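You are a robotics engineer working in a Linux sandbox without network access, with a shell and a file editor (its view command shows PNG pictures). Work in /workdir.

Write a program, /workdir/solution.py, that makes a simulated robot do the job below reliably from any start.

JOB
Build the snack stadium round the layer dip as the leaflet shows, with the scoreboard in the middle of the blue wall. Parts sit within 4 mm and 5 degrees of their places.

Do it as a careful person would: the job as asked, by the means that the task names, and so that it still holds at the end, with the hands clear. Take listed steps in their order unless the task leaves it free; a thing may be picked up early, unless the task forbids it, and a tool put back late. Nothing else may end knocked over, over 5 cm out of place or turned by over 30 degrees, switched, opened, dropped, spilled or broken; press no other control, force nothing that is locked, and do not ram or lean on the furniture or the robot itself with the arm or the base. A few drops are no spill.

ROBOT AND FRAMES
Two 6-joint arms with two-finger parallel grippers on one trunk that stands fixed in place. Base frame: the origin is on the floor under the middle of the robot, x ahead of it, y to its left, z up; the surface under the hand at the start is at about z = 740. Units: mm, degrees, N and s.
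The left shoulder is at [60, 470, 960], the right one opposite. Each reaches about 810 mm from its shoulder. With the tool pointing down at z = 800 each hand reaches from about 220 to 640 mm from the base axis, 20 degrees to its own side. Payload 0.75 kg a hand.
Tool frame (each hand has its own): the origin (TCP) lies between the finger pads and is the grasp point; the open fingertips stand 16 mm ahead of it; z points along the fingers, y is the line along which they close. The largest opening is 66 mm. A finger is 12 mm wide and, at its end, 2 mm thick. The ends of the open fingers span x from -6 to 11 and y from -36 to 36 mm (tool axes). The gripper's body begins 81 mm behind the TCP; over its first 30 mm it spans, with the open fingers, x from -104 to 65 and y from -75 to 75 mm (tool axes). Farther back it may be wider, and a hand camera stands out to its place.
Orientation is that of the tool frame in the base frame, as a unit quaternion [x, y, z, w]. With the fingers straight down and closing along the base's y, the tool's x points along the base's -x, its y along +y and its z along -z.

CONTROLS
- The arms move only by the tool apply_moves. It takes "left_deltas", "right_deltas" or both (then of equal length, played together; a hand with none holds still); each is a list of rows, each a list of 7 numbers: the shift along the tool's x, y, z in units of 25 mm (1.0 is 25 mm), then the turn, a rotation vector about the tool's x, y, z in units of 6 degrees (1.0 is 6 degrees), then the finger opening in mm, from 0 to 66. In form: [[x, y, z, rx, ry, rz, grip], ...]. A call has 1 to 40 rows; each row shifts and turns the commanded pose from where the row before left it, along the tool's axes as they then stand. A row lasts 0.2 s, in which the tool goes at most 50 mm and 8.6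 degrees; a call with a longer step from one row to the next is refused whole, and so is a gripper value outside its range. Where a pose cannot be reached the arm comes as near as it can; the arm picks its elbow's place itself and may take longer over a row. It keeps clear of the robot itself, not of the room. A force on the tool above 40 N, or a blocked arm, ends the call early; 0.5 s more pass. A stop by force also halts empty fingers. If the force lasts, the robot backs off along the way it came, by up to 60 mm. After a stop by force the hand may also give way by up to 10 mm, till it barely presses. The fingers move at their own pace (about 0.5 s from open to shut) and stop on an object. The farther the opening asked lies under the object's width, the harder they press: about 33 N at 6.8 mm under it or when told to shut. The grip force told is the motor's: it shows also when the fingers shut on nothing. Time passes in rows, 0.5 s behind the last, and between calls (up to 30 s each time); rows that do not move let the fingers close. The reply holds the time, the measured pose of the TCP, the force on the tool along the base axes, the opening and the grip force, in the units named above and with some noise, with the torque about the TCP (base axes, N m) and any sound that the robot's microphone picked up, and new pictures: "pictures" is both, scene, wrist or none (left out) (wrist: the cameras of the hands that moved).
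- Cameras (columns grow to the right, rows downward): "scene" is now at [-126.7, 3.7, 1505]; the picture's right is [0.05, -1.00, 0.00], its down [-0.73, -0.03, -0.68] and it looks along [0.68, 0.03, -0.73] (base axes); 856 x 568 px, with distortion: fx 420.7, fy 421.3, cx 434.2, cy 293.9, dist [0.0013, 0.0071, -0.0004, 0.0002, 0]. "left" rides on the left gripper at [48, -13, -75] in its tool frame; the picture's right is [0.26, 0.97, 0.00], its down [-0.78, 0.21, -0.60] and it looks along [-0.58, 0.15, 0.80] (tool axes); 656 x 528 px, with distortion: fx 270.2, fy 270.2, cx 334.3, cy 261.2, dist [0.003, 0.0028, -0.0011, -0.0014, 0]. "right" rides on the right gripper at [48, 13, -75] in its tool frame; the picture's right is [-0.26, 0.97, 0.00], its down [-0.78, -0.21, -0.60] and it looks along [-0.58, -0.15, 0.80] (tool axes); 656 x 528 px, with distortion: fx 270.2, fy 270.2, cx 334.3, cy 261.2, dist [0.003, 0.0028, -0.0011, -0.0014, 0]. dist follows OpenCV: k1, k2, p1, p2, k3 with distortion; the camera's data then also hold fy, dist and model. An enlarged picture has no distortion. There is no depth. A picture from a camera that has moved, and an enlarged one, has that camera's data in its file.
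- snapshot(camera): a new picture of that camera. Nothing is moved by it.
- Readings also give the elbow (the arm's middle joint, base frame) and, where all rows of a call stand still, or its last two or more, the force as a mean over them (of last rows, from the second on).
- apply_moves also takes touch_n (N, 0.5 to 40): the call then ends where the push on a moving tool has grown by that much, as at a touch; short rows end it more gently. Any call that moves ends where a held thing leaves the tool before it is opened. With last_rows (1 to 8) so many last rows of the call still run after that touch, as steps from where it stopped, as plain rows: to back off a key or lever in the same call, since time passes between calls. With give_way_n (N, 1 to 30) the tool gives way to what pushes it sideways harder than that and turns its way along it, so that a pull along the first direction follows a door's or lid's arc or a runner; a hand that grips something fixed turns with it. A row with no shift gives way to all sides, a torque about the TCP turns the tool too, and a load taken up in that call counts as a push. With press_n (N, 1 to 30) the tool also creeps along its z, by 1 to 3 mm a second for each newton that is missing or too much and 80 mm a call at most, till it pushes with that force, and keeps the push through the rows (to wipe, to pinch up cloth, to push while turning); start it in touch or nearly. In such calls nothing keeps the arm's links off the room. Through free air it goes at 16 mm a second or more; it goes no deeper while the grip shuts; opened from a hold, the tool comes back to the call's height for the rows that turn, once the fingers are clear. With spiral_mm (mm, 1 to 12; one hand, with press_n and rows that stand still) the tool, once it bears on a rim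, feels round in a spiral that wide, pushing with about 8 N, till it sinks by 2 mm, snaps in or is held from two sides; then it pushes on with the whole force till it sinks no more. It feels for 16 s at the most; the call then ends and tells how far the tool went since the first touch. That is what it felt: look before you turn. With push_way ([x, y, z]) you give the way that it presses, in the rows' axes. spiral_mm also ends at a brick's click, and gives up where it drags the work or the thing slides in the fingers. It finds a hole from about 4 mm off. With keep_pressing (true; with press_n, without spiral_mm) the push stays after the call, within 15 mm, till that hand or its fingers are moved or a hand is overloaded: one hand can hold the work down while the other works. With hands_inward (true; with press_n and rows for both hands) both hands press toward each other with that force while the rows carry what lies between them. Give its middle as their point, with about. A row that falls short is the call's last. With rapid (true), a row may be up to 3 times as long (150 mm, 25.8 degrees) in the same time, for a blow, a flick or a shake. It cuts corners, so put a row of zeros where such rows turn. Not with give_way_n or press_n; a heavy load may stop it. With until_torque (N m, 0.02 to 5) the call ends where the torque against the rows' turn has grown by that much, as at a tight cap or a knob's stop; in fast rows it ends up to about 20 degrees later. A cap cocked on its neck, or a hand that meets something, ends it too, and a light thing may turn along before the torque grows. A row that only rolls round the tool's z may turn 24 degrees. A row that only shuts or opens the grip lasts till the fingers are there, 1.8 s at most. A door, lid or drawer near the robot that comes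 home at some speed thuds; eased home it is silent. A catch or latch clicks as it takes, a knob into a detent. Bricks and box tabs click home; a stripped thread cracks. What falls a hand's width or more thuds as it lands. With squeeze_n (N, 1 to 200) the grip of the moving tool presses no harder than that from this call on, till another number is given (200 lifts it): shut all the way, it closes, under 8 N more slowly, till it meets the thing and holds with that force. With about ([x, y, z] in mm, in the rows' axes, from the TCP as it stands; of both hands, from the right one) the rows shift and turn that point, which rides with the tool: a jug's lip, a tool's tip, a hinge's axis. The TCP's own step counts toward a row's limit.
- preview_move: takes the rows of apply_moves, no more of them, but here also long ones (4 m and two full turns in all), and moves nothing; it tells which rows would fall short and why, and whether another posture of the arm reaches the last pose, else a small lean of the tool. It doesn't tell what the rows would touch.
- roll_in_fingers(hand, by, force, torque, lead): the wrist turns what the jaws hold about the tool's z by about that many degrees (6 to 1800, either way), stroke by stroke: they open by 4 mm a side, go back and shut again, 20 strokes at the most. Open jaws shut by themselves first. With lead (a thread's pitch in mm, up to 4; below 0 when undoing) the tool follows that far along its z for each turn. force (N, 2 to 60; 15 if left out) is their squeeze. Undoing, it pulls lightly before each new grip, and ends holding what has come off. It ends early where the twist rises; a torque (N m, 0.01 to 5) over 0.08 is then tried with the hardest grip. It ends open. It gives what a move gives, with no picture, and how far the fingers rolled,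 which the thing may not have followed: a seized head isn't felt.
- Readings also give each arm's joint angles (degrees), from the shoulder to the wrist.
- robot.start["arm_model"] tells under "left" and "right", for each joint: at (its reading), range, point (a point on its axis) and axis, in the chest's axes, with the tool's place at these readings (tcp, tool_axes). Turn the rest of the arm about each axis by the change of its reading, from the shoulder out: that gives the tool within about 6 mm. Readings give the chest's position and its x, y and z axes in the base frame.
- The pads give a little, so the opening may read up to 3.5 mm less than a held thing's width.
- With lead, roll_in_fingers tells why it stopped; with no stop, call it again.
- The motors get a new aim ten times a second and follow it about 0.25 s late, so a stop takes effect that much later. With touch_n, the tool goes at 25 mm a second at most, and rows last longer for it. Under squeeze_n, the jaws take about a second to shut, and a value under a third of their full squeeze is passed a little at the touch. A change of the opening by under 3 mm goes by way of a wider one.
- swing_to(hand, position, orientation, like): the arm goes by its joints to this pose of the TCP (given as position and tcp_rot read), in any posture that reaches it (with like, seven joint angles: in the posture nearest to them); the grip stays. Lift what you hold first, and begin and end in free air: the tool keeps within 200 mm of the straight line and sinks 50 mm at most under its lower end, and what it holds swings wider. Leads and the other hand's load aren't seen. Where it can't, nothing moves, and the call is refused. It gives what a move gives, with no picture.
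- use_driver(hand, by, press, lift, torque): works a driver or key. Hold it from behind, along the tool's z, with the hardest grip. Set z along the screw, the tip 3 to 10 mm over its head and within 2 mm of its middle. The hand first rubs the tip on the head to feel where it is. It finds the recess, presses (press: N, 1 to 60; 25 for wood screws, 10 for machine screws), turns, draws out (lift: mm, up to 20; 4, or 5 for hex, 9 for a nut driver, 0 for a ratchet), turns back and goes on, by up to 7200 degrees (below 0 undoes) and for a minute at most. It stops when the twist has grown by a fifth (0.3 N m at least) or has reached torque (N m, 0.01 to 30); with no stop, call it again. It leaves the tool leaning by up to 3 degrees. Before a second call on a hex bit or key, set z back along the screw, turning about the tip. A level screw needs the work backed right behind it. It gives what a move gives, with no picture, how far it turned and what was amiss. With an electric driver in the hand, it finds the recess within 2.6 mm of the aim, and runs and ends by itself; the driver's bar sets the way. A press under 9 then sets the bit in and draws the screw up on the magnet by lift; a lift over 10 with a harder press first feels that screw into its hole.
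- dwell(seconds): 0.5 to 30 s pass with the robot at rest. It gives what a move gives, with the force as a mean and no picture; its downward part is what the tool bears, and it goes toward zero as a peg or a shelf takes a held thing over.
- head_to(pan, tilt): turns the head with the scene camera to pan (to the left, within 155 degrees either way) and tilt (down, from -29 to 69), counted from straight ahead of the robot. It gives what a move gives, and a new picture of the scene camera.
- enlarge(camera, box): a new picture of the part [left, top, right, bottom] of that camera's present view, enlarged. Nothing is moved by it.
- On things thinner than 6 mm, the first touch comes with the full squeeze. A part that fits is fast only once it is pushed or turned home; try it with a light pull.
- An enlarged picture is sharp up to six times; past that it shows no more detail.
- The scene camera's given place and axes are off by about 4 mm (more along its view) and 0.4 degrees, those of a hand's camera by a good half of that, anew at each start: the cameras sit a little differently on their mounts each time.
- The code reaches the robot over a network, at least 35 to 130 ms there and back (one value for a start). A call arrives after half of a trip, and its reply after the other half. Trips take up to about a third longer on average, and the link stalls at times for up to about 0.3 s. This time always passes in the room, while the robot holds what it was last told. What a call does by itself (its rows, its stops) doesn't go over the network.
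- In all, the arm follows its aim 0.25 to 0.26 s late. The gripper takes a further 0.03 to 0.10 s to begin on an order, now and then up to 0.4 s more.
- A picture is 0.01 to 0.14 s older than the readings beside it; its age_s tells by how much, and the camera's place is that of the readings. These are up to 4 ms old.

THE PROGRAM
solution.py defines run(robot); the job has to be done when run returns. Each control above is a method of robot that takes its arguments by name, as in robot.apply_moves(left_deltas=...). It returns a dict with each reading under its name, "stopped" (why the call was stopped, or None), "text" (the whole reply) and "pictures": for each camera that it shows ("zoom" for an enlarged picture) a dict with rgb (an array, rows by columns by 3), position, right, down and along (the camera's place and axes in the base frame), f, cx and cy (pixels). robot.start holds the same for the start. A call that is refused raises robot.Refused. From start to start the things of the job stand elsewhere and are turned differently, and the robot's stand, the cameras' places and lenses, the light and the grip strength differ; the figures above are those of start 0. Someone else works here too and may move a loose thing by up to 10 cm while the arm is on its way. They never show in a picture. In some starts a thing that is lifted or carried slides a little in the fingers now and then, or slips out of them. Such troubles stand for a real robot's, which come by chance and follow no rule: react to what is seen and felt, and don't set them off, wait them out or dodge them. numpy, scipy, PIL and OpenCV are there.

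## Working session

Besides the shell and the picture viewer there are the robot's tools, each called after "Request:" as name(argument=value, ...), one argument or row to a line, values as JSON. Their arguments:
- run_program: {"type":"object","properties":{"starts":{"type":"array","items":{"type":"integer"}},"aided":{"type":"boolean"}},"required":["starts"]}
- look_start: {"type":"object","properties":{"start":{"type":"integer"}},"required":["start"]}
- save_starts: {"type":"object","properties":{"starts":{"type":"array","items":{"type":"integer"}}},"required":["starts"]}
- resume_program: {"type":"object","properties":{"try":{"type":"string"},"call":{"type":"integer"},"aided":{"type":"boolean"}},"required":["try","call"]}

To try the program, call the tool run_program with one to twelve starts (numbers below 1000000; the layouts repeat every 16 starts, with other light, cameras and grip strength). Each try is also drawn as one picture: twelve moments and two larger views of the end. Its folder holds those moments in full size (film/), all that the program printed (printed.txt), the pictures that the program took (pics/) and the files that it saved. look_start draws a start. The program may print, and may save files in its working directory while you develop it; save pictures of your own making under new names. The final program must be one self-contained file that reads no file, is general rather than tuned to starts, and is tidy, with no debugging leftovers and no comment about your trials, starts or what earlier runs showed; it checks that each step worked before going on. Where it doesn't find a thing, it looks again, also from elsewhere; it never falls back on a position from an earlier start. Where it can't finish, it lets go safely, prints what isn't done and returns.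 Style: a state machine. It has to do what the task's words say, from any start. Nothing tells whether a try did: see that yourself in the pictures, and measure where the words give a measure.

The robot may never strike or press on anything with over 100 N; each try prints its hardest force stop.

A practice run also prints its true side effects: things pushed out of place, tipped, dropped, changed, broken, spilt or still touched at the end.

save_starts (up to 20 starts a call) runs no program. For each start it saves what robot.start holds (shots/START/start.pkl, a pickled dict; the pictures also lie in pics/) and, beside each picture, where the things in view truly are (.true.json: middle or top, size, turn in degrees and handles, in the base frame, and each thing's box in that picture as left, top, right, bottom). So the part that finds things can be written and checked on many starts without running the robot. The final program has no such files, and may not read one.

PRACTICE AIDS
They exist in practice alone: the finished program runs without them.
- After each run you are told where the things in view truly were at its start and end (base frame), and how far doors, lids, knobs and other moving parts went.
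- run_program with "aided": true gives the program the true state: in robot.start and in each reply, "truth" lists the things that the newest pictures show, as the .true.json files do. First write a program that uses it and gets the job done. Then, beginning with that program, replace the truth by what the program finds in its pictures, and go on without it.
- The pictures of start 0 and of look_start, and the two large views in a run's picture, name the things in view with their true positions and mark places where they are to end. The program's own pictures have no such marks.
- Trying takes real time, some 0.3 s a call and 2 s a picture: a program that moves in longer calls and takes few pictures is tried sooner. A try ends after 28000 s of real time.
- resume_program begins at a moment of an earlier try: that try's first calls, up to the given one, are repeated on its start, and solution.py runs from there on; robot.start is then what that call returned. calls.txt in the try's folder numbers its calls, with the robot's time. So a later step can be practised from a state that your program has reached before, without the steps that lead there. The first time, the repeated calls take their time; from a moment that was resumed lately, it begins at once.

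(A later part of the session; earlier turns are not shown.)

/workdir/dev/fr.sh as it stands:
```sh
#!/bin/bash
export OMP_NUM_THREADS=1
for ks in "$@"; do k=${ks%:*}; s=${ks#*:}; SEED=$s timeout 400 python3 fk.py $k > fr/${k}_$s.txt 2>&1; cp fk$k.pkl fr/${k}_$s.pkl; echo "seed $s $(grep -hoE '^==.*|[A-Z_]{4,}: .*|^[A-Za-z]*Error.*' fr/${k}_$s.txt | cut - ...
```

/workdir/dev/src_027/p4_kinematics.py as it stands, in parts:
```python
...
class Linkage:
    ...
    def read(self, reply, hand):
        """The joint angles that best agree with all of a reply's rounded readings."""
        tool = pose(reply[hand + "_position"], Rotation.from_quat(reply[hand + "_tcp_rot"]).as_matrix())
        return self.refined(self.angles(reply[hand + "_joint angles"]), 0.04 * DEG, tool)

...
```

```bash
cd /workdir/dev; export OMP_NUM_THREADS=1; diff solution_027.py ../solution.py; ./fr.sh 7:120; cmp <(cat ../src/p*.py) ../solution.py && cp ../solution.py solution_028.py && echo built
```

```text
2582c2582,2584
<         """Look at the part together with what it goes into; closely, if its foot is small."""
---
>         """Look at the part together with what it goes into; closely, if its foot is small.
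> 
>         For a part that slides, only the whole base shows where the middle is."""
2591a2594,2595
>         if seat.slides:
>             pictures.append(world.scene_picture(np.vstack([part.corners, world.base.corners])))
seed 120 == 7 seats 18 sim 953 calls 416 pics 421 cpu 188;
built
```

Request:
run_program(
  starts=[100,103,108,109,112,114,117,120,122,123,127],
)

```text
start 100: the program ran to its end; ended at 1750 s after 1186 calls; force stops 0; side effects: none; picture: runs/028_start100/film.png
truly, at the start (base frame, mm): stadium base middle [480.0, -160.0, 750.0], turned -89.0 degrees; layer dip dish middle [352.0, -537.0, 770.0], turned -104.0 degrees; red snack tray middle [458.0, -475.0, 761.0], turned -90.0 degrees; blue snack tray middle [531.0, -540.0, 761.0], turned 99.0 degrees; white snack tray middle [611.0, -417.0, 761.0], turned -92.0 degrees; black snack tray middle [617.0, -574.0, 761.0], turned -89.0 degrees; red stadium wall middle [475.0, 309.0, 778.0], turned 5.0 degrees; blue stadium wall middle [479.0, 273.0, 778.0], turned 5.0 degrees; white stadium wall middle [482.0, 237.0, 778.0], turned 5.0 degrees; white stadium wall middle [485.0, 201.0, 778.0], turned 5.0 degrees; corner post middle [336.0, 180.0, 782.0], turned -64.0 degrees; corner post middle [289.0, 11.0, 782.0], turned -33.0 degrees; corner post middle [540.0, 428.0, 782.0], turned 122.0 degrees; corner post middle [715.0, 139.0, 782.0], turned -52.0 degrees; goal post middle [320.0, 88.0, 808.0], turned -91.0 degrees; orange pennant middle [485.0, 63.0, 792.0], turned -91.0 degrees
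truly, at the end (base frame, mm): stadium base middle [440.0, -173.0, 750.0], turned -94.0 degrees; layer dip dish middle [441.0, -173.0, 779.0], turned 86.0 degrees; red snack tray middle [357.0, -166.0, 770.0], turned -94.0 degrees; blue snack tray middle [523.0, -179.0, 770.0], turned -94.0 degrees; white snack tray middle [449.0, -45.0, 770.0], turned 176.0 degrees; black snack tray middle [432.0, -299.0, 770.0], turned -4.0 degrees; red stadium wall middle [321.0, -165.0, 793.0], turned -94.0 degrees; blue stadium wall middle [559.0, -183.0, 793.0], turned 86.0 degrees; white stadium wall middle [428.0, -335.0, 793.0], turned -4.0 degrees; white stadium wall middle [453.0, -10.0, 793.0], turned 176.0 degrees; corner post middle [548.0, -345.0, 791.0], turned -4.0 degrees; corner post middle [572.0, -19.0, 791.0], turned -94.0 degrees; corner post middle [309.0, -327.0, 791.0], turned 176.0 degrees; corner post middle [332.0, -2.0, 791.0], turned 176.0 degrees; goal post middle [446.0, -83.0, 812.0], turned -93.0 degrees; orange pennant middle [549.0, -322.0, 854.0], turned 86.0 degrees
dip dish: placed
blue tray: placed
red tray: placed
white tray: placed
black tray: placed
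left goal post: placed
right goal post: placed
far left corner post: placed
far right corner post: placed
near right corner post: placed
near left corner post: placed
blue wall: placed
red wall: placed
left white wall: placed
right white wall: placed
scoreboard: placed
left pennant: placed
right pennant: placed
The stadium is built.

start 103: the program ran to its end; ended at 1999 s after 1443 calls; force stops 0; side effects: none; picture: runs/028_start103/film.png
truly, at the start (base frame, mm): stadium base middle [430.0, -5.0, 750.0], turned -90.0 degrees; layer dip dish middle [320.0, -306.0, 770.0], turned -89.0 degrees; red snack tray middle [423.0, -358.0, 761.0], turned -90.0 degrees; blue snack tray middle [495.0, -314.0, 761.0], turned -88.0 degrees; white snack tray middle [569.0, -283.0, 761.0], turned -96.0 degrees; black snack tray middle [570.0, -415.0, 761.0], turned -90.0 degrees; red stadium wall middle [435.0, 446.0, 778.0], turned 1.0 degrees; blue stadium wall middle [436.0, 410.0, 778.0], turned 1.0 degrees; white stadium wall middle [437.0, 374.0, 778.0], turned 1.0 degrees; white stadium wall middle [438.0, 338.0, 778.0], turned 1.0 degrees; corner post middle [286.0, 269.0, 782.0], turned -94.0 degrees; corner post middle [415.0, 535.0, 782.0], turned 174.0 degrees; corner post middle [728.0, 247.0, 782.0], turned -171.0 degrees; corner post middle [563.0, 291.0, 782.0], turned -97.0 degrees; goal post middle [386.0, 210.0, 808.0], turned -82.0 degrees; orange pennant middle [554.0, 212.0, 792.0], turned -82.0 degrees
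truly, at the end (base frame, mm): stadium base middle [441.0, -12.0, 750.0], turned -93.0 degrees; layer dip dish middle [441.0, -11.0, 779.0], turned 87.0 degrees; red snack tray middle [356.0, -7.0, 770.0], turned 87.0 degrees; blue snack tray middle [524.0, -16.0, 770.0], turned -93.0 degrees; white snack tray middle [447.0, 115.0, 770.0], turned -3.0 degrees; black snack tray middle [435.0, -137.0, 770.0], turned -3.0 degrees; red stadium wall middle [321.0, -6.0, 793.0], turned -93.0 degrees; blue stadium wall middle [561.0, -19.0, 793.0], turned 87.0 degrees; white stadium wall middle [433.0, -173.0, 793.0], turned -3.0 degrees; white stadium wall middle [448.0, 151.0, 793.0], turned -3.0 degrees; corner post middle [313.0, -168.0, 791.0], turned 88.0 degrees; corner post middle [569.0, 145.0, 791.0], turned 87.0 degrees; corner post middle [552.0, -180.0, 791.0], turned -93.0 degrees; corner post middle [329.0, 157.0, 791.0], turned -93.0 degrees; goal post middle [445.0, 78.0, 812.0], turned -92.0 degrees; orange pennant middle [553.0, -157.0, 854.0], turned 88.0 degrees
dip dish: placed
blue tray: placed
red tray: placed
white tray: placed
black tray: placed
left goal post: placed
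right goal post: placed
BACK_OFF: the corner post does not go into its place
far left corner post: placed
far right corner post: placed
near right corner post: placed
near left corner post: placed
blue wall: placed
red wall: placed
left white wall: placed
right white wall: placed
scoreboard: placed
left pennant: placed
right pennant: placed
The stadium is built.

start 108: the program ran to its end; ended at 1666 s after 1259 calls; force stops 0; side effects: none; picture: runs/028_start108/film.png
truly, at the start (base frame, mm): stadium base middle [493.0, -59.0, 750.0], turned -89.0 degrees; layer dip dish middle [350.0, -372.0, 770.0], turned -95.0 degrees; red snack tray middle [466.0, -395.0, 761.0], turned -85.0 degrees; blue snack tray middle [537.0, -375.0, 761.0], turned -90.0 degrees; white snack tray middle [614.0, -331.0, 761.0], turned -103.0 degrees; black snack tray middle [627.0, -473.0, 761.0], turned -85.0 degrees; red stadium wall middle [450.0, 423.0, 778.0], turned 0.0 degrees; blue stadium wall middle [450.0, 387.0, 778.0], turned 0.0 degrees; white stadium wall middle [450.0, 351.0, 778.0], turned 0.0 degrees; white stadium wall middle [450.0, 315.0, 778.0], turned 0.0 degrees; corner post middle [411.0, 254.0, 782.0], turned -127.0 degrees; corner post middle [627.0, 234.0, 782.0], turned 9.0 degrees; corner post middle [288.0, 145.0, 782.0], turned 155.0 degrees; corner post middle [416.0, 530.0, 782.0], turned 99.0 degrees; goal post middle [391.0, 181.0, 808.0], turned -90.0 degrees; orange pennant middle [557.0, 158.0, 792.0], turned -90.0 degrees
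truly, at the end (base frame, mm): stadium base middle [448.0, -70.0, 750.0], turned -93.0 degrees; layer dip dish middle [447.0, -70.0, 779.0], turned -93.0 degrees; red snack tray middle [365.0, -64.0, 770.0], turned -93.0 degrees; blue snack tray middle [532.0, -74.0, 770.0], turned -94.0 degrees; white snack tray middle [456.0, 57.0, 770.0], turned 177.0 degrees; black snack tray middle [441.0, -196.0, 770.0], turned 177.0 degrees; red stadium wall middle [328.0, -64.0, 793.0], turned -94.0 degrees; blue stadium wall middle [567.0, -77.0, 793.0], turned 87.0 degrees; white stadium wall middle [439.0, -233.0, 793.0], turned -4.0 degrees; white stadium wall middle [456.0, 94.0, 793.0], turned -3.0 degrees; corner post middle [318.0, -226.0, 791.0], turned 87.0 degrees; corner post middle [558.0, -241.0, 791.0], turned -3.0 degrees; corner post middle [577.0, 86.0, 791.0], turned -4.0 degrees; corner post middle [337.0, 100.0, 791.0], turned -3.0 degrees; goal post middle [453.0, 20.0, 812.0], turned -93.0 degrees; orange pennant middle [559.0, -217.0, 854.0], turned 85.0 degrees
dip dish: placed
blue tray: placed
GRASP: the red tray does not show where it should be
red tray: placed
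white tray: placed
black tray: placed
left goal post: placed
right goal post: placed
far left corner post: placed
far right corner post: placed
near right corner post: placed
near left corner post: placed
blue wall: placed
red wall: placed
left white wall: placed
right white wall: placed
scoreboard: placed
left pennant: placed
right pennant: placed
The stadium is built.

start 109: the program ran to its end; ended at 1461 s after 1114 calls; force stops 0; side effects: none; picture: runs/028_start109/film.png
truly, at the start (base frame, mm): stadium base middle [503.0, -67.0, 750.0], turned -90.0 degrees; layer dip dish middle [365.0, -345.0, 770.0], turned -92.0 degrees; red snack tray middle [390.0, -499.0, 761.0], turned 3.0 degrees; blue snack tray middle [539.0, -390.0, 761.0], turned -88.0 degrees; white snack tray middle [605.0, -329.0, 761.0], turned -89.0 degrees; black snack tray middle [613.0, -457.0, 761.0], turned -89.0 degrees; red stadium wall middle [495.0, 362.0, 778.0], turned -17.0 degrees; blue stadium wall middle [485.0, 328.0, 778.0], turned -17.0 degrees; white stadium wall middle [474.0, 293.0, 778.0], turned -17.0 degrees; white stadium wall middle [464.0, 259.0, 778.0], turned -17.0 degrees; corner post middle [314.0, -74.0, 782.0], turned -159.0 degrees; corner post middle [598.0, 500.0, 782.0], turned 55.0 degrees; corner post middle [313.0, 121.0, 782.0], turned -32.0 degrees; corner post middle [702.0, 243.0, 782.0], turned 90.0 degrees; goal post middle [370.0, 179.0, 808.0], turned -90.0 degrees; orange pennant middle [536.0, 156.0, 792.0], turned -90.0 degrees
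truly, at the end (base frame, mm): stadium base middle [462.0, -79.0, 750.0], turned -95.0 degrees; layer dip dish middle [461.0, -80.0, 779.0], turned -96.0 degrees; red snack tray middle [379.0, -71.0, 770.0], turned 85.0 degrees; blue snack tray middle [546.0, -88.0, 770.0], turned -95.0 degrees; white snack tray middle [475.0, 48.0, 770.0], turned 175.0 degrees; black snack tray middle [449.0, -205.0, 770.0], turned -5.0 degrees; red stadium wall middle [342.0, -70.0, 793.0], turned -95.0 degrees; blue stadium wall middle [580.0, -92.0, 793.0], turned 84.0 degrees; white stadium wall middle [445.0, -242.0, 793.0], turned -5.0 degrees; white stadium wall middle [477.0, 82.0, 793.0], turned -5.0 degrees; corner post middle [565.0, -253.0, 791.0], turned 85.0 degrees; corner post middle [597.0, 71.0, 791.0], turned -5.0 degrees; corner post middle [326.0, -231.0, 791.0], turned 85.0 degrees; corner post middle [357.0, 94.0, 791.0], turned 84.0 degrees; goal post middle [470.0, 10.0, 812.0], turned -95.0 degrees; orange pennant middle [594.0, 48.0, 854.0], turned -96.0 degrees
dip dish: placed
blue tray: placed
red tray: placed
white tray: placed
black tray: placed
left goal post: placed
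right goal post: placed
far left corner post: placed
far right corner post: placed
near right corner post: placed
near left corner post: placed
blue wall: placed
red wall: placed
left white wall: placed
right white wall: placed
scoreboard: placed
left pennant: placed
right pennant: placed
The stadium is built.

start 112: the program ran to its end; ended at 1655 s after 1173 calls; force stops 0; side effects: none; picture: runs/028_start112/film.png
truly, at the start (base frame, mm): stadium base middle [480.0, -55.0, 750.0], turned -90.0 degrees; layer dip dish middle [341.0, -340.0, 770.0], turned -92.0 degrees; red snack tray middle [465.0, -425.0, 761.0], turned -87.0 degrees; blue snack tray middle [537.0, -375.0, 761.0], turned -90.0 degrees; white snack tray middle [621.0, -324.0, 761.0], turned -99.0 degrees; black snack tray middle [613.0, -458.0, 761.0], turned -72.0 degrees; red stadium wall middle [437.0, 408.0, 778.0], turned 10.0 degrees; blue stadium wall middle [443.0, 373.0, 778.0], turned 10.0 degrees; white stadium wall middle [449.0, 337.0, 778.0], turned 10.0 degrees; white stadium wall middle [455.0, 302.0, 778.0], turned 10.0 degrees; corner post middle [298.0, -31.0, 782.0], turned 171.0 degrees; corner post middle [767.0, 245.0, 782.0], turned 46.0 degrees; corner post middle [697.0, 204.0, 782.0], turned 99.0 degrees; corner post middle [316.0, 243.0, 782.0], turned 163.0 degrees; goal post middle [320.0, 177.0, 808.0], turned -88.0 degrees; orange pennant middle [487.0, 162.0, 792.0], turned -87.0 degrees
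truly, at the end (base frame, mm): stadium base middle [446.0, -66.0, 750.0], turned -95.0 degrees; layer dip dish middle [447.0, -65.0, 779.0], turned 85.0 degrees; red snack tray middle [362.0, -58.0, 770.0], turned 85.0 degrees; blue snack tray middle [529.0, -73.0, 770.0], turned 85.0 degrees; white snack tray middle [457.0, 62.0, 770.0], turned 175.0 degrees; black snack tray middle [435.0, -192.0, 770.0], turned 175.0 degrees; red stadium wall middle [325.0, -56.0, 793.0], turned -95.0 degrees; blue stadium wall middle [566.0, -76.0, 793.0], turned 85.0 degrees; white stadium wall middle [431.0, -227.0, 793.0], turned -5.0 degrees; white stadium wall middle [459.0, 96.0, 793.0], turned -5.0 degrees; corner post middle [552.0, -238.0, 791.0], turned 84.0 degrees; corner post middle [313.0, -218.0, 791.0], turned -4.0 degrees; corner post middle [339.0, 106.0, 791.0], turned 85.0 degrees; corner post middle [579.0, 87.0, 791.0], turned 85.0 degrees; goal post middle [454.0, 24.0, 812.0], turned -95.0 degrees; orange pennant middle [554.0, -215.0, 854.0], turned 86.0 degrees
dip dish: placed
blue tray: placed
red tray: placed
white tray: placed
black tray: placed
left goal post: placed
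right goal post: placed
far left corner post: placed
far right corner post: placed
near right corner post: placed
near left corner post: placed
blue wall: placed
red wall: placed
left white wall: placed
right white wall: placed
scoreboard: placed
left pennant: placed
right pennant: placed
The stadium is built.

start 114: the program ran to its end; ended at 1513 s after 1140 calls; force stops 0; side effects: none; picture: runs/028_start114/film.png
truly, at the start (base frame, mm): stadium base middle [484.0, -67.0, 750.0], turned -88.0 degrees; layer dip dish middle [344.0, -410.0, 770.0], turned 90.0 degrees; red snack tray middle [463.0, -395.0, 761.0], turned -95.0 degrees; blue snack tray middle [552.0, -374.0, 761.0], turned -92.0 degrees; white snack tray middle [619.0, -333.0, 761.0], turned -92.0 degrees; black snack tray middle [628.0, -453.0, 761.0], turned -87.0 degrees; red stadium wall middle [495.0, 443.0, 778.0], turned -12.0 degrees; blue stadium wall middle [488.0, 408.0, 778.0], turned -12.0 degrees; white stadium wall middle [481.0, 373.0, 778.0], turned -12.0 degrees; white stadium wall middle [473.0, 338.0, 778.0], turned -12.0 degrees; corner post middle [297.0, 171.0, 782.0], turned -7.0 degrees; corner post middle [658.0, 158.0, 782.0], turned 89.0 degrees; corner post middle [609.0, 262.0, 782.0], turned -139.0 degrees; corner post middle [325.0, 284.0, 782.0], turned 52.0 degrees; goal post middle [365.0, 198.0, 808.0], turned -91.0 degrees; orange pennant middle [530.0, 172.0, 792.0], turned -91.0 degrees
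truly, at the end (base frame, mm): stadium base middle [442.0, -80.0, 750.0], turned -94.0 degrees; layer dip dish middle [442.0, -80.0, 779.0], turned -93.0 degrees; red snack tray middle [358.0, -74.0, 770.0], turned 86.0 degrees; blue snack tray middle [525.0, -87.0, 770.0], turned -94.0 degrees; white snack tray middle [451.0, 47.0, 770.0], turned 176.0 degrees; black snack tray middle [434.0, -207.0, 770.0], turned -3.0 degrees; red stadium wall middle [322.0, -74.0, 793.0], turned -94.0 degrees; blue stadium wall middle [561.0, -88.0, 793.0], turned 86.0 degrees; white stadium wall middle [431.0, -243.0, 793.0], turned -4.0 degrees; white stadium wall middle [451.0, 83.0, 793.0], turned -4.0 degrees; corner post middle [551.0, -251.0, 791.0], turned -4.0 degrees; corner post middle [332.0, 90.0, 791.0], turned 86.0 degrees; corner post middle [312.0, -235.0, 791.0], turned 176.0 degrees; corner post middle [572.0, 75.0, 791.0], turned -4.0 degrees; goal post middle [447.0, 9.0, 812.0], turned -94.0 degrees; orange pennant middle [552.0, -228.0, 854.0], turned 87.0 degrees
dip dish: placed
blue tray: placed
red tray: placed
white tray: placed
black tray: placed
left goal post: placed
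right goal post: placed
far left corner post: placed
far right corner post: placed
near right corner post: placed
near left corner post: placed
blue wall: placed
red wall: placed
left white wall: placed
right white wall: placed
scoreboard: placed
left pennant: placed
right pennant: placed
The stadium is built.

start 117: the program ran to its end; ended at 1805 s after 1419 calls; force stops 0; side effects: none; picture: runs/028_start117/film.png
truly, at the start (base frame, mm): stadium base middle [480.0, -55.0, 750.0], turned -90.0 degrees; layer dip dish middle [357.0, -399.0, 770.0], turned -75.0 degrees; red snack tray middle [458.0, -375.0, 761.0], turned -90.0 degrees; blue snack tray middle [525.0, -398.0, 761.0], turned -89.0 degrees; white snack tray middle [604.0, -325.0, 761.0], turned -87.0 degrees; black snack tray middle [616.0, -455.0, 761.0], turned -100.0 degrees; red stadium wall middle [443.0, 391.0, 778.0], turned -8.0 degrees; blue stadium wall middle [438.0, 356.0, 778.0], turned -8.0 degrees; white stadium wall middle [433.0, 320.0, 778.0], turned -8.0 degrees; white stadium wall middle [428.0, 284.0, 778.0], turned -8.0 degrees; corner post middle [397.0, 460.0, 782.0], turned -115.0 degrees; corner post middle [561.0, 503.0, 782.0], turned -91.0 degrees; corner post middle [301.0, 36.0, 782.0], turned -65.0 degrees; corner post middle [622.0, 190.0, 782.0], turned 39.0 degrees; goal post middle [320.0, 177.0, 808.0], turned -86.0 degrees; orange pennant middle [487.0, 165.0, 792.0], turned -86.0 degrees
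truly, at the end (base frame, mm): stadium base middle [436.0, -58.0, 750.0], turned -92.0 degrees; layer dip dish middle [435.0, -59.0, 779.0], turned -92.0 degrees; red snack tray middle [352.0, -55.0, 770.0], turned -92.0 degrees; blue snack tray middle [520.0, -62.0, 770.0], turned -92.0 degrees; white snack tray middle [442.0, 70.0, 770.0], turned 178.0 degrees; black snack tray middle [432.0, -184.0, 770.0], turned -2.0 degrees; red stadium wall middle [316.0, -54.0, 793.0], turned -92.0 degrees; blue stadium wall middle [556.0, -63.0, 793.0], turned 88.0 degrees; white stadium wall middle [429.0, -221.0, 793.0], turned -2.0 degrees; white stadium wall middle [443.0, 104.0, 793.0], turned -2.0 degrees; corner post middle [562.0, 100.0, 791.0], turned -93.0 degrees; corner post middle [310.0, -217.0, 791.0], turned 88.0 degrees; corner post middle [322.0, 109.0, 791.0], turned 88.0 degrees; corner post middle [550.0, -226.0, 791.0], turned 88.0 degrees; goal post middle [439.0, 32.0, 812.0], turned -92.0 degrees; orange pennant middle [551.0, -203.0, 854.0], turned 89.0 degrees
dip dish: placed
blue tray: placed
red tray: placed
white tray: placed
black tray: placed
left goal post: placed
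right goal post: placed
far left corner post: placed
far right corner post: placed
near right corner post: placed
near left corner post: placed
blue wall: placed
red wall: placed
left white wall: placed
right white wall: placed
scoreboard: placed
left pennant: placed
right pennant: placed
The stadium is built.

start 120: the program ran to its end; ended at 1408 s after 1096 calls; force stops 0; side effects: none; picture: runs/028_start120/film.png
truly, at the start (base frame, mm): stadium base middle [480.0, -55.0, 750.0], turned -90.0 degrees; layer dip dish middle [346.0, -386.0, 770.0], turned -84.0 degrees; red snack tray middle [460.0, -367.0, 761.0], turned -98.0 degrees; blue snack tray middle [539.0, -386.0, 761.0], turned -88.0 degrees; white snack tray middle [616.0, -328.0, 761.0], turned -91.0 degrees; black snack tray middle [615.0, -475.0, 761.0], turned -83.0 degrees; red stadium wall middle [461.0, 396.0, 778.0], turned 4.0 degrees; blue stadium wall middle [464.0, 360.0, 778.0], turned 4.0 degrees; white stadium wall middle [466.0, 324.0, 778.0], turned 4.0 degrees; white stadium wall middle [468.0, 288.0, 778.0], turned 4.0 degrees; corner post middle [290.0, 2.0, 782.0], turned 7.0 degrees; corner post middle [466.0, 496.0, 782.0], turned -132.0 degrees; corner post middle [657.0, 138.0, 782.0], turned -16.0 degrees; corner post middle [528.0, 491.0, 782.0], turned -1.0 degrees; goal post middle [357.0, 227.0, 808.0], turned -98.0 degrees; orange pennant middle [519.0, 182.0, 792.0], turned -98.0 degrees
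truly, at the end (base frame, mm): stadium base middle [444.0, -61.0, 750.0], turned -93.0 degrees; layer dip dish middle [444.0, -62.0, 779.0], turned 88.0 degrees; red snack tray middle [360.0, -57.0, 770.0], turned -93.0 degrees; blue snack tray middle [529.0, -64.0, 770.0], turned -93.0 degrees; white snack tray middle [451.0, 67.0, 770.0], turned 177.0 degrees; black snack tray middle [438.0, -187.0, 770.0], turned -3.0 degrees; red stadium wall middle [324.0, -54.0, 793.0], turned -93.0 degrees; blue stadium wall middle [563.0, -68.0, 793.0], turned 87.0 degrees; white stadium wall middle [435.0, -224.0, 793.0], turned -3.0 degrees; white stadium wall middle [451.0, 102.0, 793.0], turned -3.0 degrees; corner post middle [572.0, 96.0, 791.0], turned -3.0 degrees; corner post middle [316.0, -218.0, 791.0], turned 177.0 degrees; corner post middle [556.0, -230.0, 791.0], turned -3.0 degrees; corner post middle [332.0, 108.0, 791.0], turned -93.0 degrees; goal post middle [448.0, 28.0, 812.0], turned -93.0 degrees; orange pennant middle [557.0, -208.0, 854.0], turned 88.0 degrees
dip dish: placed
blue tray: placed
red tray: placed
white tray: placed
black tray: placed
left goal post: placed
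right goal post: placed
far left corner post: placed
far right corner post: placed
near right corner post: placed
near left corner post: placed
blue wall: placed
red wall: placed
left white wall: placed
right white wall: placed
scoreboard: placed
left pennant: placed
right pennant: placed
The stadium is built.

start 122: the program ran to its end; ended at 2114 s after 1367 calls; force stops 0; side effects: stadium wall red on the floor; picture: runs/028_start122/film.png
truly, at the start (base frame, mm): stadium base middle [490.0, -69.0, 750.0], turned -90.0 degrees; layer dip dish middle [342.0, -410.0, 770.0], turned 87.0 degrees; red snack tray middle [443.0, -398.0, 761.0], turned -87.0 degrees; blue snack tray middle [517.0, -410.0, 761.0], turned -88.0 degrees; white snack tray middle [603.0, -324.0, 761.0], turned -94.0 degrees; black snack tray middle [620.0, -454.0, 761.0], turned -92.0 degrees; red stadium wall middle [566.0, 397.0, 778.0], turned -10.0 degrees; blue stadium wall middle [559.0, 361.0, 778.0], turned -10.0 degrees; white stadium wall middle [553.0, 326.0, 778.0], turned -10.0 degrees; white stadium wall middle [546.0, 291.0, 778.0], turned -10.0 degrees; corner post middle [310.0, 80.0, 782.0], turned -157.0 degrees; corner post middle [375.0, 243.0, 782.0], turned 62.0 degrees; corner post middle [319.0, 254.0, 782.0], turned 128.0 degrees; corner post middle [681.0, -41.0, 782.0], turned 59.0 degrees; goal post middle [375.0, 186.0, 808.0], turned -92.0 degrees; orange pennant middle [540.0, 159.0, 792.0], turned -92.0 degrees
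truly, at the end (base frame, mm): stadium base middle [449.0, -82.0, 750.0], turned -95.0 degrees; layer dip dish middle [449.0, -82.0, 779.0], turned 86.0 degrees; red snack tray middle [366.0, -74.0, 770.0], turned 85.0 degrees; blue snack tray middle [534.0, -88.0, 770.0], turned 85.0 degrees; white snack tray middle [461.0, 46.0, 770.0], turned 175.0 degrees; black snack tray middle [439.0, -207.0, 770.0], turned -5.0 degrees; blue stadium wall middle [570.0, -91.0, 793.0], turned 85.0 degrees; white stadium wall middle [554.0, 329.0, 779.0], turned -11.0 degrees; white stadium wall middle [547.0, 291.0, 778.0], turned -11.0 degrees; corner post middle [583.0, 71.0, 791.0], turned -5.0 degrees; corner post middle [316.0, -238.0, 792.0], turned 175.0 degrees; corner post middle [343.0, 91.0, 791.0], turned 85.0 degrees; corner post middle [555.0, -254.0, 791.0], turned -5.0 degrees; goal post middle [457.0, 8.0, 812.0], turned -95.0 degrees; orange pennant middle [563.0, 171.0, 792.0], turned -23.0 degrees; goal post middle [442.0, -171.0, 812.0], turned 85.0 degrees
LIFT: the left arm stopped: stopped in row 8 (left hand): the held thing left the tool; the commanded pose is now the measured one
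dip dish: placed
blue tray: placed
red tray: placed
white tray: placed
black tray: placed
left goal post: placed
right goal post: placed
far left corner post: placed
far right corner post: placed
near right corner post: placed
near left corner post: placed
blue wall: placed
LIFT: the red wall has slipped out of the fingers
RECOVER: the left arm stopped: stopped in row 1 (left hand): the held thing left the tool; the commanded pose is now the measured one
ALIGN: the red wall does not show where it should be
REGAIN: the left arm stopped: stopped in row 18 (left hand): the held thing left the tool; the commanded pose is now the measured one
CHOOSE: no red wall can be brought to its place
CHOOSE: no red wall can be brought to its place
CHOOSE: no red wall can be brought to its place
CHOOSE: no red wall can be brought to its place
CHOOSE: no red wall can be brought to its place
CHOOSE: no red wall can be brought to its place
CHOOSE: no red wall can be brought to its place
CHOOSE: no red wall can be brought to its place
Not done: red wall, left white wall, right white wall, scoreboard, left pennant, right pennant

start 123: the program ran to its end; ended at 1555 s after 1080 calls; force stops 0; side effects: none; picture: runs/028_start123/film.png
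truly, at the start (base frame, mm): stadium base middle [480.0, -55.0, 750.0], turned -90.0 degrees; layer dip dish middle [326.0, -375.0, 770.0], turned -90.0 degrees; red snack tray middle [446.0, -355.0, 761.0], turned -109.0 degrees; blue snack tray middle [537.0, -375.0, 761.0], turned -90.0 degrees; white snack tray middle [619.0, -330.0, 761.0], turned -87.0 degrees; black snack tray middle [624.0, -463.0, 761.0], turned -90.0 degrees; red stadium wall middle [505.0, 412.0, 778.0], turned -8.0 degrees; blue stadium wall middle [500.0, 376.0, 778.0], turned -8.0 degrees; white stadium wall middle [494.0, 341.0, 778.0], turned -8.0 degrees; white stadium wall middle [489.0, 305.0, 778.0], turned -8.0 degrees; corner post middle [340.0, 289.0, 782.0], turned 102.0 degrees; corner post middle [419.0, 478.0, 782.0], turned 137.0 degrees; corner post middle [620.0, 250.0, 782.0], turned -3.0 degrees; corner post middle [683.0, 58.0, 782.0], turned -76.0 degrees; goal post middle [370.0, 179.0, 808.0], turned -90.0 degrees; orange pennant middle [536.0, 156.0, 792.0], turned -90.0 degrees
truly, at the end (base frame, mm): stadium base middle [441.0, -68.0, 750.0], turned -95.0 degrees; layer dip dish middle [441.0, -67.0, 779.0], turned 85.0 degrees; red snack tray middle [357.0, -61.0, 770.0], turned 85.0 degrees; blue snack tray middle [524.0, -76.0, 770.0], turned 85.0 degrees; white snack tray middle [453.0, 57.0, 770.0], turned -5.0 degrees; black snack tray middle [430.0, -195.0, 770.0], turned 175.0 degrees; red stadium wall middle [321.0, -58.0, 793.0], turned -95.0 degrees; blue stadium wall middle [559.0, -80.0, 793.0], turned 85.0 degrees; white stadium wall middle [426.0, -231.0, 793.0], turned 175.0 degrees; white stadium wall middle [454.0, 95.0, 793.0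], turned -5.0 degrees; corner post middle [335.0, 105.0, 791.0], turned 175.0 degrees; corner post middle [307.0, -221.0, 791.0], turned 175.0 degrees; corner post middle [546.0, -242.0, 791.0], turned -5.0 degrees; corner post middle [575.0, 84.0, 791.0], turned -96.0 degrees; goal post middle [449.0, 22.0, 812.0], turned -95.0 degrees; orange pennant middle [548.0, -218.0, 854.0], turned 86.0 degrees
dip dish: placed
blue tray: placed
red tray: placed
white tray: placed
black tray: placed
left goal post: placed
right goal post: placed
far left corner post: placed
far right corner post: placed
near right corner post: placed
near left corner post: placed
blue wall: placed
red wall: placed
left white wall: placed
right white wall: placed
scoreboard: placed
left pennant: placed
right pennant: placed
The stadium is built.

start 127: the program ran to its end; ended at 1641 s after 1241 calls; force stops 0; side effects: none; picture: runs/028_start127/film.png
truly, at the start (base frame, mm): stadium base middle [530.0, -5.0, 750.0], turned -90.0 degrees; layer dip dish middle [408.0, -326.0, 770.0], turned 81.0 degrees; red snack tray middle [521.0, -333.0, 761.0], turned -91.0 degrees; blue snack tray middle [587.0, -325.0, 761.0], turned -90.0 degrees; white snack tray middle [669.0, -258.0, 761.0], turned -78.0 degrees; black snack tray middle [668.0, -385.0, 761.0], turned -104.0 degrees; red stadium wall middle [558.0, 472.0, 778.0], turned -4.0 degrees; blue stadium wall middle [556.0, 436.0, 778.0], turned -4.0 degrees; white stadium wall middle [554.0, 400.0, 778.0], turned -4.0 degrees; white stadium wall middle [551.0, 365.0, 778.0], turned -4.0 degrees; corner post middle [441.0, 536.0, 782.0], turned -134.0 degrees; corner post middle [351.0, 164.0, 782.0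], turned 100.0 degrees; corner post middle [358.0, 272.0, 782.0], turned 61.0 degrees; corner post middle [717.0, 132.0, 782.0], turned 84.0 degrees; goal post middle [437.0, 240.0, 808.0], turned -92.0 degrees; orange pennant middle [602.0, 211.0, 792.0], turned -92.0 degrees
truly, at the end (base frame, mm): stadium base middle [491.0, -11.0, 750.0], turned -93.0 degrees; layer dip dish middle [492.0, -10.0, 779.0], turned -93.0 degrees; red snack tray middle [407.0, -6.0, 770.0], turned 87.0 degrees; blue snack tray middle [575.0, -14.0, 770.0], turned -93.0 degrees; white snack tray middle [498.0, 115.0, 770.0], turned -3.0 degrees; black snack tray middle [485.0, -137.0, 770.0], turned 177.0 degrees; red stadium wall middle [370.0, -6.0, 793.0], turned -93.0 degrees; blue stadium wall middle [611.0, -16.0, 793.0], turned 87.0 degrees; white stadium wall middle [480.0, -174.0, 793.0], turned -3.0 degrees; white stadium wall middle [498.0, 152.0, 793.0], turned -3.0 degrees; corner post middle [602.0, -180.0, 791.0], turned 87.0 degrees; corner post middle [620.0, 146.0, 791.0], turned -3.0 degrees; corner post middle [379.0, 158.0, 791.0], turned -93.0 degrees; corner post middle [362.0, -167.0, 791.0], turned -3.0 degrees; goal post middle [496.0, 79.0, 812.0], turned -92.0 degrees; orange pennant middle [603.0, -157.0, 854.0], turned 88.0 degrees
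LIFT: the left arm stopped: stopped in row 9 (left hand): the held thing left the tool; the commanded pose is now the measured one
dip dish: placed
blue tray: placed
red tray: placed
white tray: placed
black tray: placed
left goal post: placed
right goal post: placed
far left corner post: placed
far right corner post: placed
near right corner post: placed
near left corner post: placed
blue wall: placed
red wall: placed
left white wall: placed
right white wall: placed
scoreboard: placed
left pennant: placed
right pennant: placed
The stadium is built.
```

```bash
cd /workdir; cmp solution.py dev/solution_028.py && echo same; cat dev/ms.py; ls runs | grep 028; ls runs/028_start122; cat runs/028_start122/printed.txt | tail -40
```

```text
same
import sys,glob,re,json,pickle,numpy as np,cv2
sys.path.insert(0,'/workdir');from solution import *
from PIL import Image
np.set_printoptions(precision=1,suppress=True,linewidth=200)
BASE={96:(448,-65,-94.4),97:(438,49,-88.6),98:(446,-79,-93.7),99:(449,-34,-95.3),101:(437,-58,-91),102:(445,32,-88.2),104:(445,-60,-92.5),105:(465,-73,-96),106:(451,-81,-94.8),107:(442,-68,-94.8),110:(426,-12,-91.1),111:(484,-15,-93.3)}
class Rob: start=pickle.load(open('/workdir/shots/0/start.pkl','rb'))
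def zooms(d): return sorted(glob.glob(d+'/pics/*_zoom.json'),key=lambda f:int(re.search(r'(\d+)_zoom',f).group(1)))
def load(f): return dict(json.load(open(f)),rgb=np.array(Image.open(f[:-4]+'png').convert('RGB')))
def built(d,f,b):
    W=World(Rob);sc=sorted(glob.glob(d+'/pics/*_scene.json'))[-1];white=Picture(load(sc)).white
    P=Picture(load(f),white);W.base.place=upright(b[0],b[1],TABLE,b[2]);used=[]
    for s in W.seats:
        p=next(p for p in W.parts if p.kind is s.kind and p not in used);used.append(p);p.on,p.place,s.part=W.base,s.place.copy(),p
    P.camera=Frame(P.told,spread(4,0.4));big=[s.part for s in W.seats if 'wall' in s.name or 'corner' in s.name]
    W.look([P],{W.base:spread(.01,.001),**{p:spread((.6,.6,.05),(.3,.3,.3)) for p in big}},rounds=5);P.camera=Frame(P.camera.world)
    return W,P
def err(s): return twist_between(np.eye(4),inverse(s.place)@s.part.place)*[1,1,1,57.3,57.3,57.3]
def front(W,P):
    xs,zs=np.meshgrid(np.arange(-170,170,.4),np.arange(125,35,-.4));pts=np.stack([xs,np.full_like(xs,POST_AT[1]-6),zs],-1)
    px=P.pixels(carry(W.base.world,pts.reshape(-1,3))).reshape(*xs.shape,2).astype(np.float32)
    im=cv2.remap(P.rgb,px[...,0],px[...,1],cv2.INTER_CUBIC)[...,::-1];im=np.clip(im*1.7,0,255).astype(np.uint8).copy()
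    for x in(-35,0,35): im[::3,int((x+170)/.4)]=(0,255,0)
    return im
if __name__=='__main__':
  ims=[]
  for k,b in BASE.items():
    d=f'/workdir/runs/027_start{k}';Z_=zooms(d);last=json.load(open(Z_[-1]))
    same=[f for f in Z_[-150:] if abs(json.load(open(f))['f']-last['f'])<45 and abs(json.load(open(f))['cx']-last['cx'])<15 and abs(json.load(open(f))['cy']-last['cy'])<15]
    for f in same:
        W,P=built(d,f,b);out=[]
        for s in W.seats:
            if s.name=='scoreboard' or 'pennant' in s.name or 'goal' in s.name:
                sh=W.look([P],{s.part:spread((3,.8,.8) if s.slides else (.7,.7,1.5),(1,1,1) if s.slides else (1,1,4))})[s.part]
                e=err(s);out.append(f'{s.name} {e} {sh.share:.2f}' if s.slides else f'{np.linalg.norm(e[:3]):.1f}mm/{np.linalg.norm(e[3:]):.1f}')
        print(k,f.split('/')[-1][:4],' '.join(out))
        im=front(W,P);cv2.putText(im,f'{k} {f.split("/")[-1][:4]}',(5,25),0,.8,(0,0,255),2);ims.append(im)
  ims+=[ims[0]*0]*(len(ims)%2);cv2.imwrite('/workdir/v/a.jpg',np.vstack([np.hstack(ims[i:i+2]) for i in range(0,len(ims),2)]),[1,90])
028_start100
028_start103
028_start108
028_start109
028_start112
028_start114
028_start117
028_start120
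028_start122
028_start123
028_start127
calls.txt
film
film.png
pics
printed.txt
solution.py
LIFT: the left arm stopped: stopped in row 8 (left hand): the held thing left the tool; the commanded pose is now the measured one
dip dish: placed
blue tray: placed
red tray: placed
white tray: placed
black tray: placed
left goal post: placed
right goal post: placed
far left corner post: placed
far right corner post: placed
near right corner post: placed
near left corner post: placed
blue wall: placed
LIFT: the red wall has slipped out of the fingers
RECOVER: the left arm stopped: stopped in row 1 (left hand): the held thing left the tool; the commanded pose is now the measured one
ALIGN: the red wall does not show where it should be
REGAIN: the left arm stopped: stopped in row 18 (left hand): the held thing left the tool; the commanded pose is now the measured one
CHOOSE: no red wall can be brought to its place
CHOOSE: no red wall can be brought to its place
CHOOSE: no red wall can be brought to its place
CHOOSE: no red wall can be brought to its place
CHOOSE: no red wall can be brought to its place
CHOOSE: no red wall can be brought to its place
CHOOSE: no red wall can be brought to its place
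CHOOSE: no red wall can be brought to its place
Not done: red wall, left white wall, right white wall, scoreboard, left pennant, right pennant
```

```bash
cd /workdir; export OMP_NUM_THREADS=1
python - <<'E'
s=open('dev/ms.py').read()
import re
s=re.sub(r'BASE=\{.*\}\n','BASE={100:(440,-173,-94.2),103:(441,-12,-92.9),108:(448,-70,-93.4),109:(462,-79,-95.4),112:(446,-66,-94.6),114:(442,-80,-93.6),117:(436,-58,-92.1),120:(444,-61,-92.8),123:(441,-68,-94.9),127:(491,-11,-93)}\n',s,1)
s=s.replace('027_start','028_start').replace('for f in same:','for f in same[-1:]:')
open('dev/ms28.py','w').write(s)
E
timeout 400 python dev/ms28.py
```

```text
100 1239 0.4mm/0.9 1.1mm/0.1 scoreboard [ 0.3  0.1  0.2  0.2  0.  -0.1] 0.87 0.2mm/2.3 1.0mm/1.9
103 1499 0.3mm/0.6 0.8mm/0.2 scoreboard [ 0.2  0.7  0.6  0.1 -0.1  0.2] 0.92 0.6mm/2.2 1.6mm/1.7
108 1315 0.6mm/0.3 0.6mm/0.4 scoreboard [-0.8  0.4  0.5  0.1  0.1  0.3] 0.93 0.9mm/1.1 1.5mm/2.4
109 1167 1.1mm/0.7 1.1mm/0.1 scoreboard [ 0.3  0.4  0.1 -0.5  0.1 -0.4] 0.89 0.6mm/2.3 0.8mm/0.7
112 1227 0.6mm/0.3 0.9mm/0.3 scoreboard [ 0.   1.1  1.1  0.4 -0.1  0.1] 0.93 0.3mm/2.3 0.8mm/2.3
114 1193 0.6mm/0.3 0.5mm/0.1 scoreboard [-1.   0.5 -0.1 -1.   0.1 -0.1] 0.89 0.2mm/0.7 1.1mm/2.7
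117 1476 0.6mm/0.2 0.9mm/0.1 scoreboard [-1.8  0.9  0.5  0.4 -0.1  0.6] 0.92 0.2mm/2.2 0.1mm/2.7
120 1147 0.7mm/0.2 0.6mm/0.9 scoreboard [-0.3  0.4  0.4  0.   0.1  0.3] 0.92 0.3mm/0.6 0.4mm/0.4
123 1133 1.1mm/0.3 1.0mm/0.1 scoreboard [-0.2  0.2  0.  -1.   0.  -0.1] 0.91 0.3mm/1.8 0.9mm/2.1
127 1299 0.8mm/0.8 0.4mm/0.7 scoreboard [-1.3  0.7  0.9  0.5 -0.1  0.1] 0.94 0.2mm/0.5 0.5mm/1.3<stdin>:3: DeprecationWarning: 'count' is passed as positional argument
```

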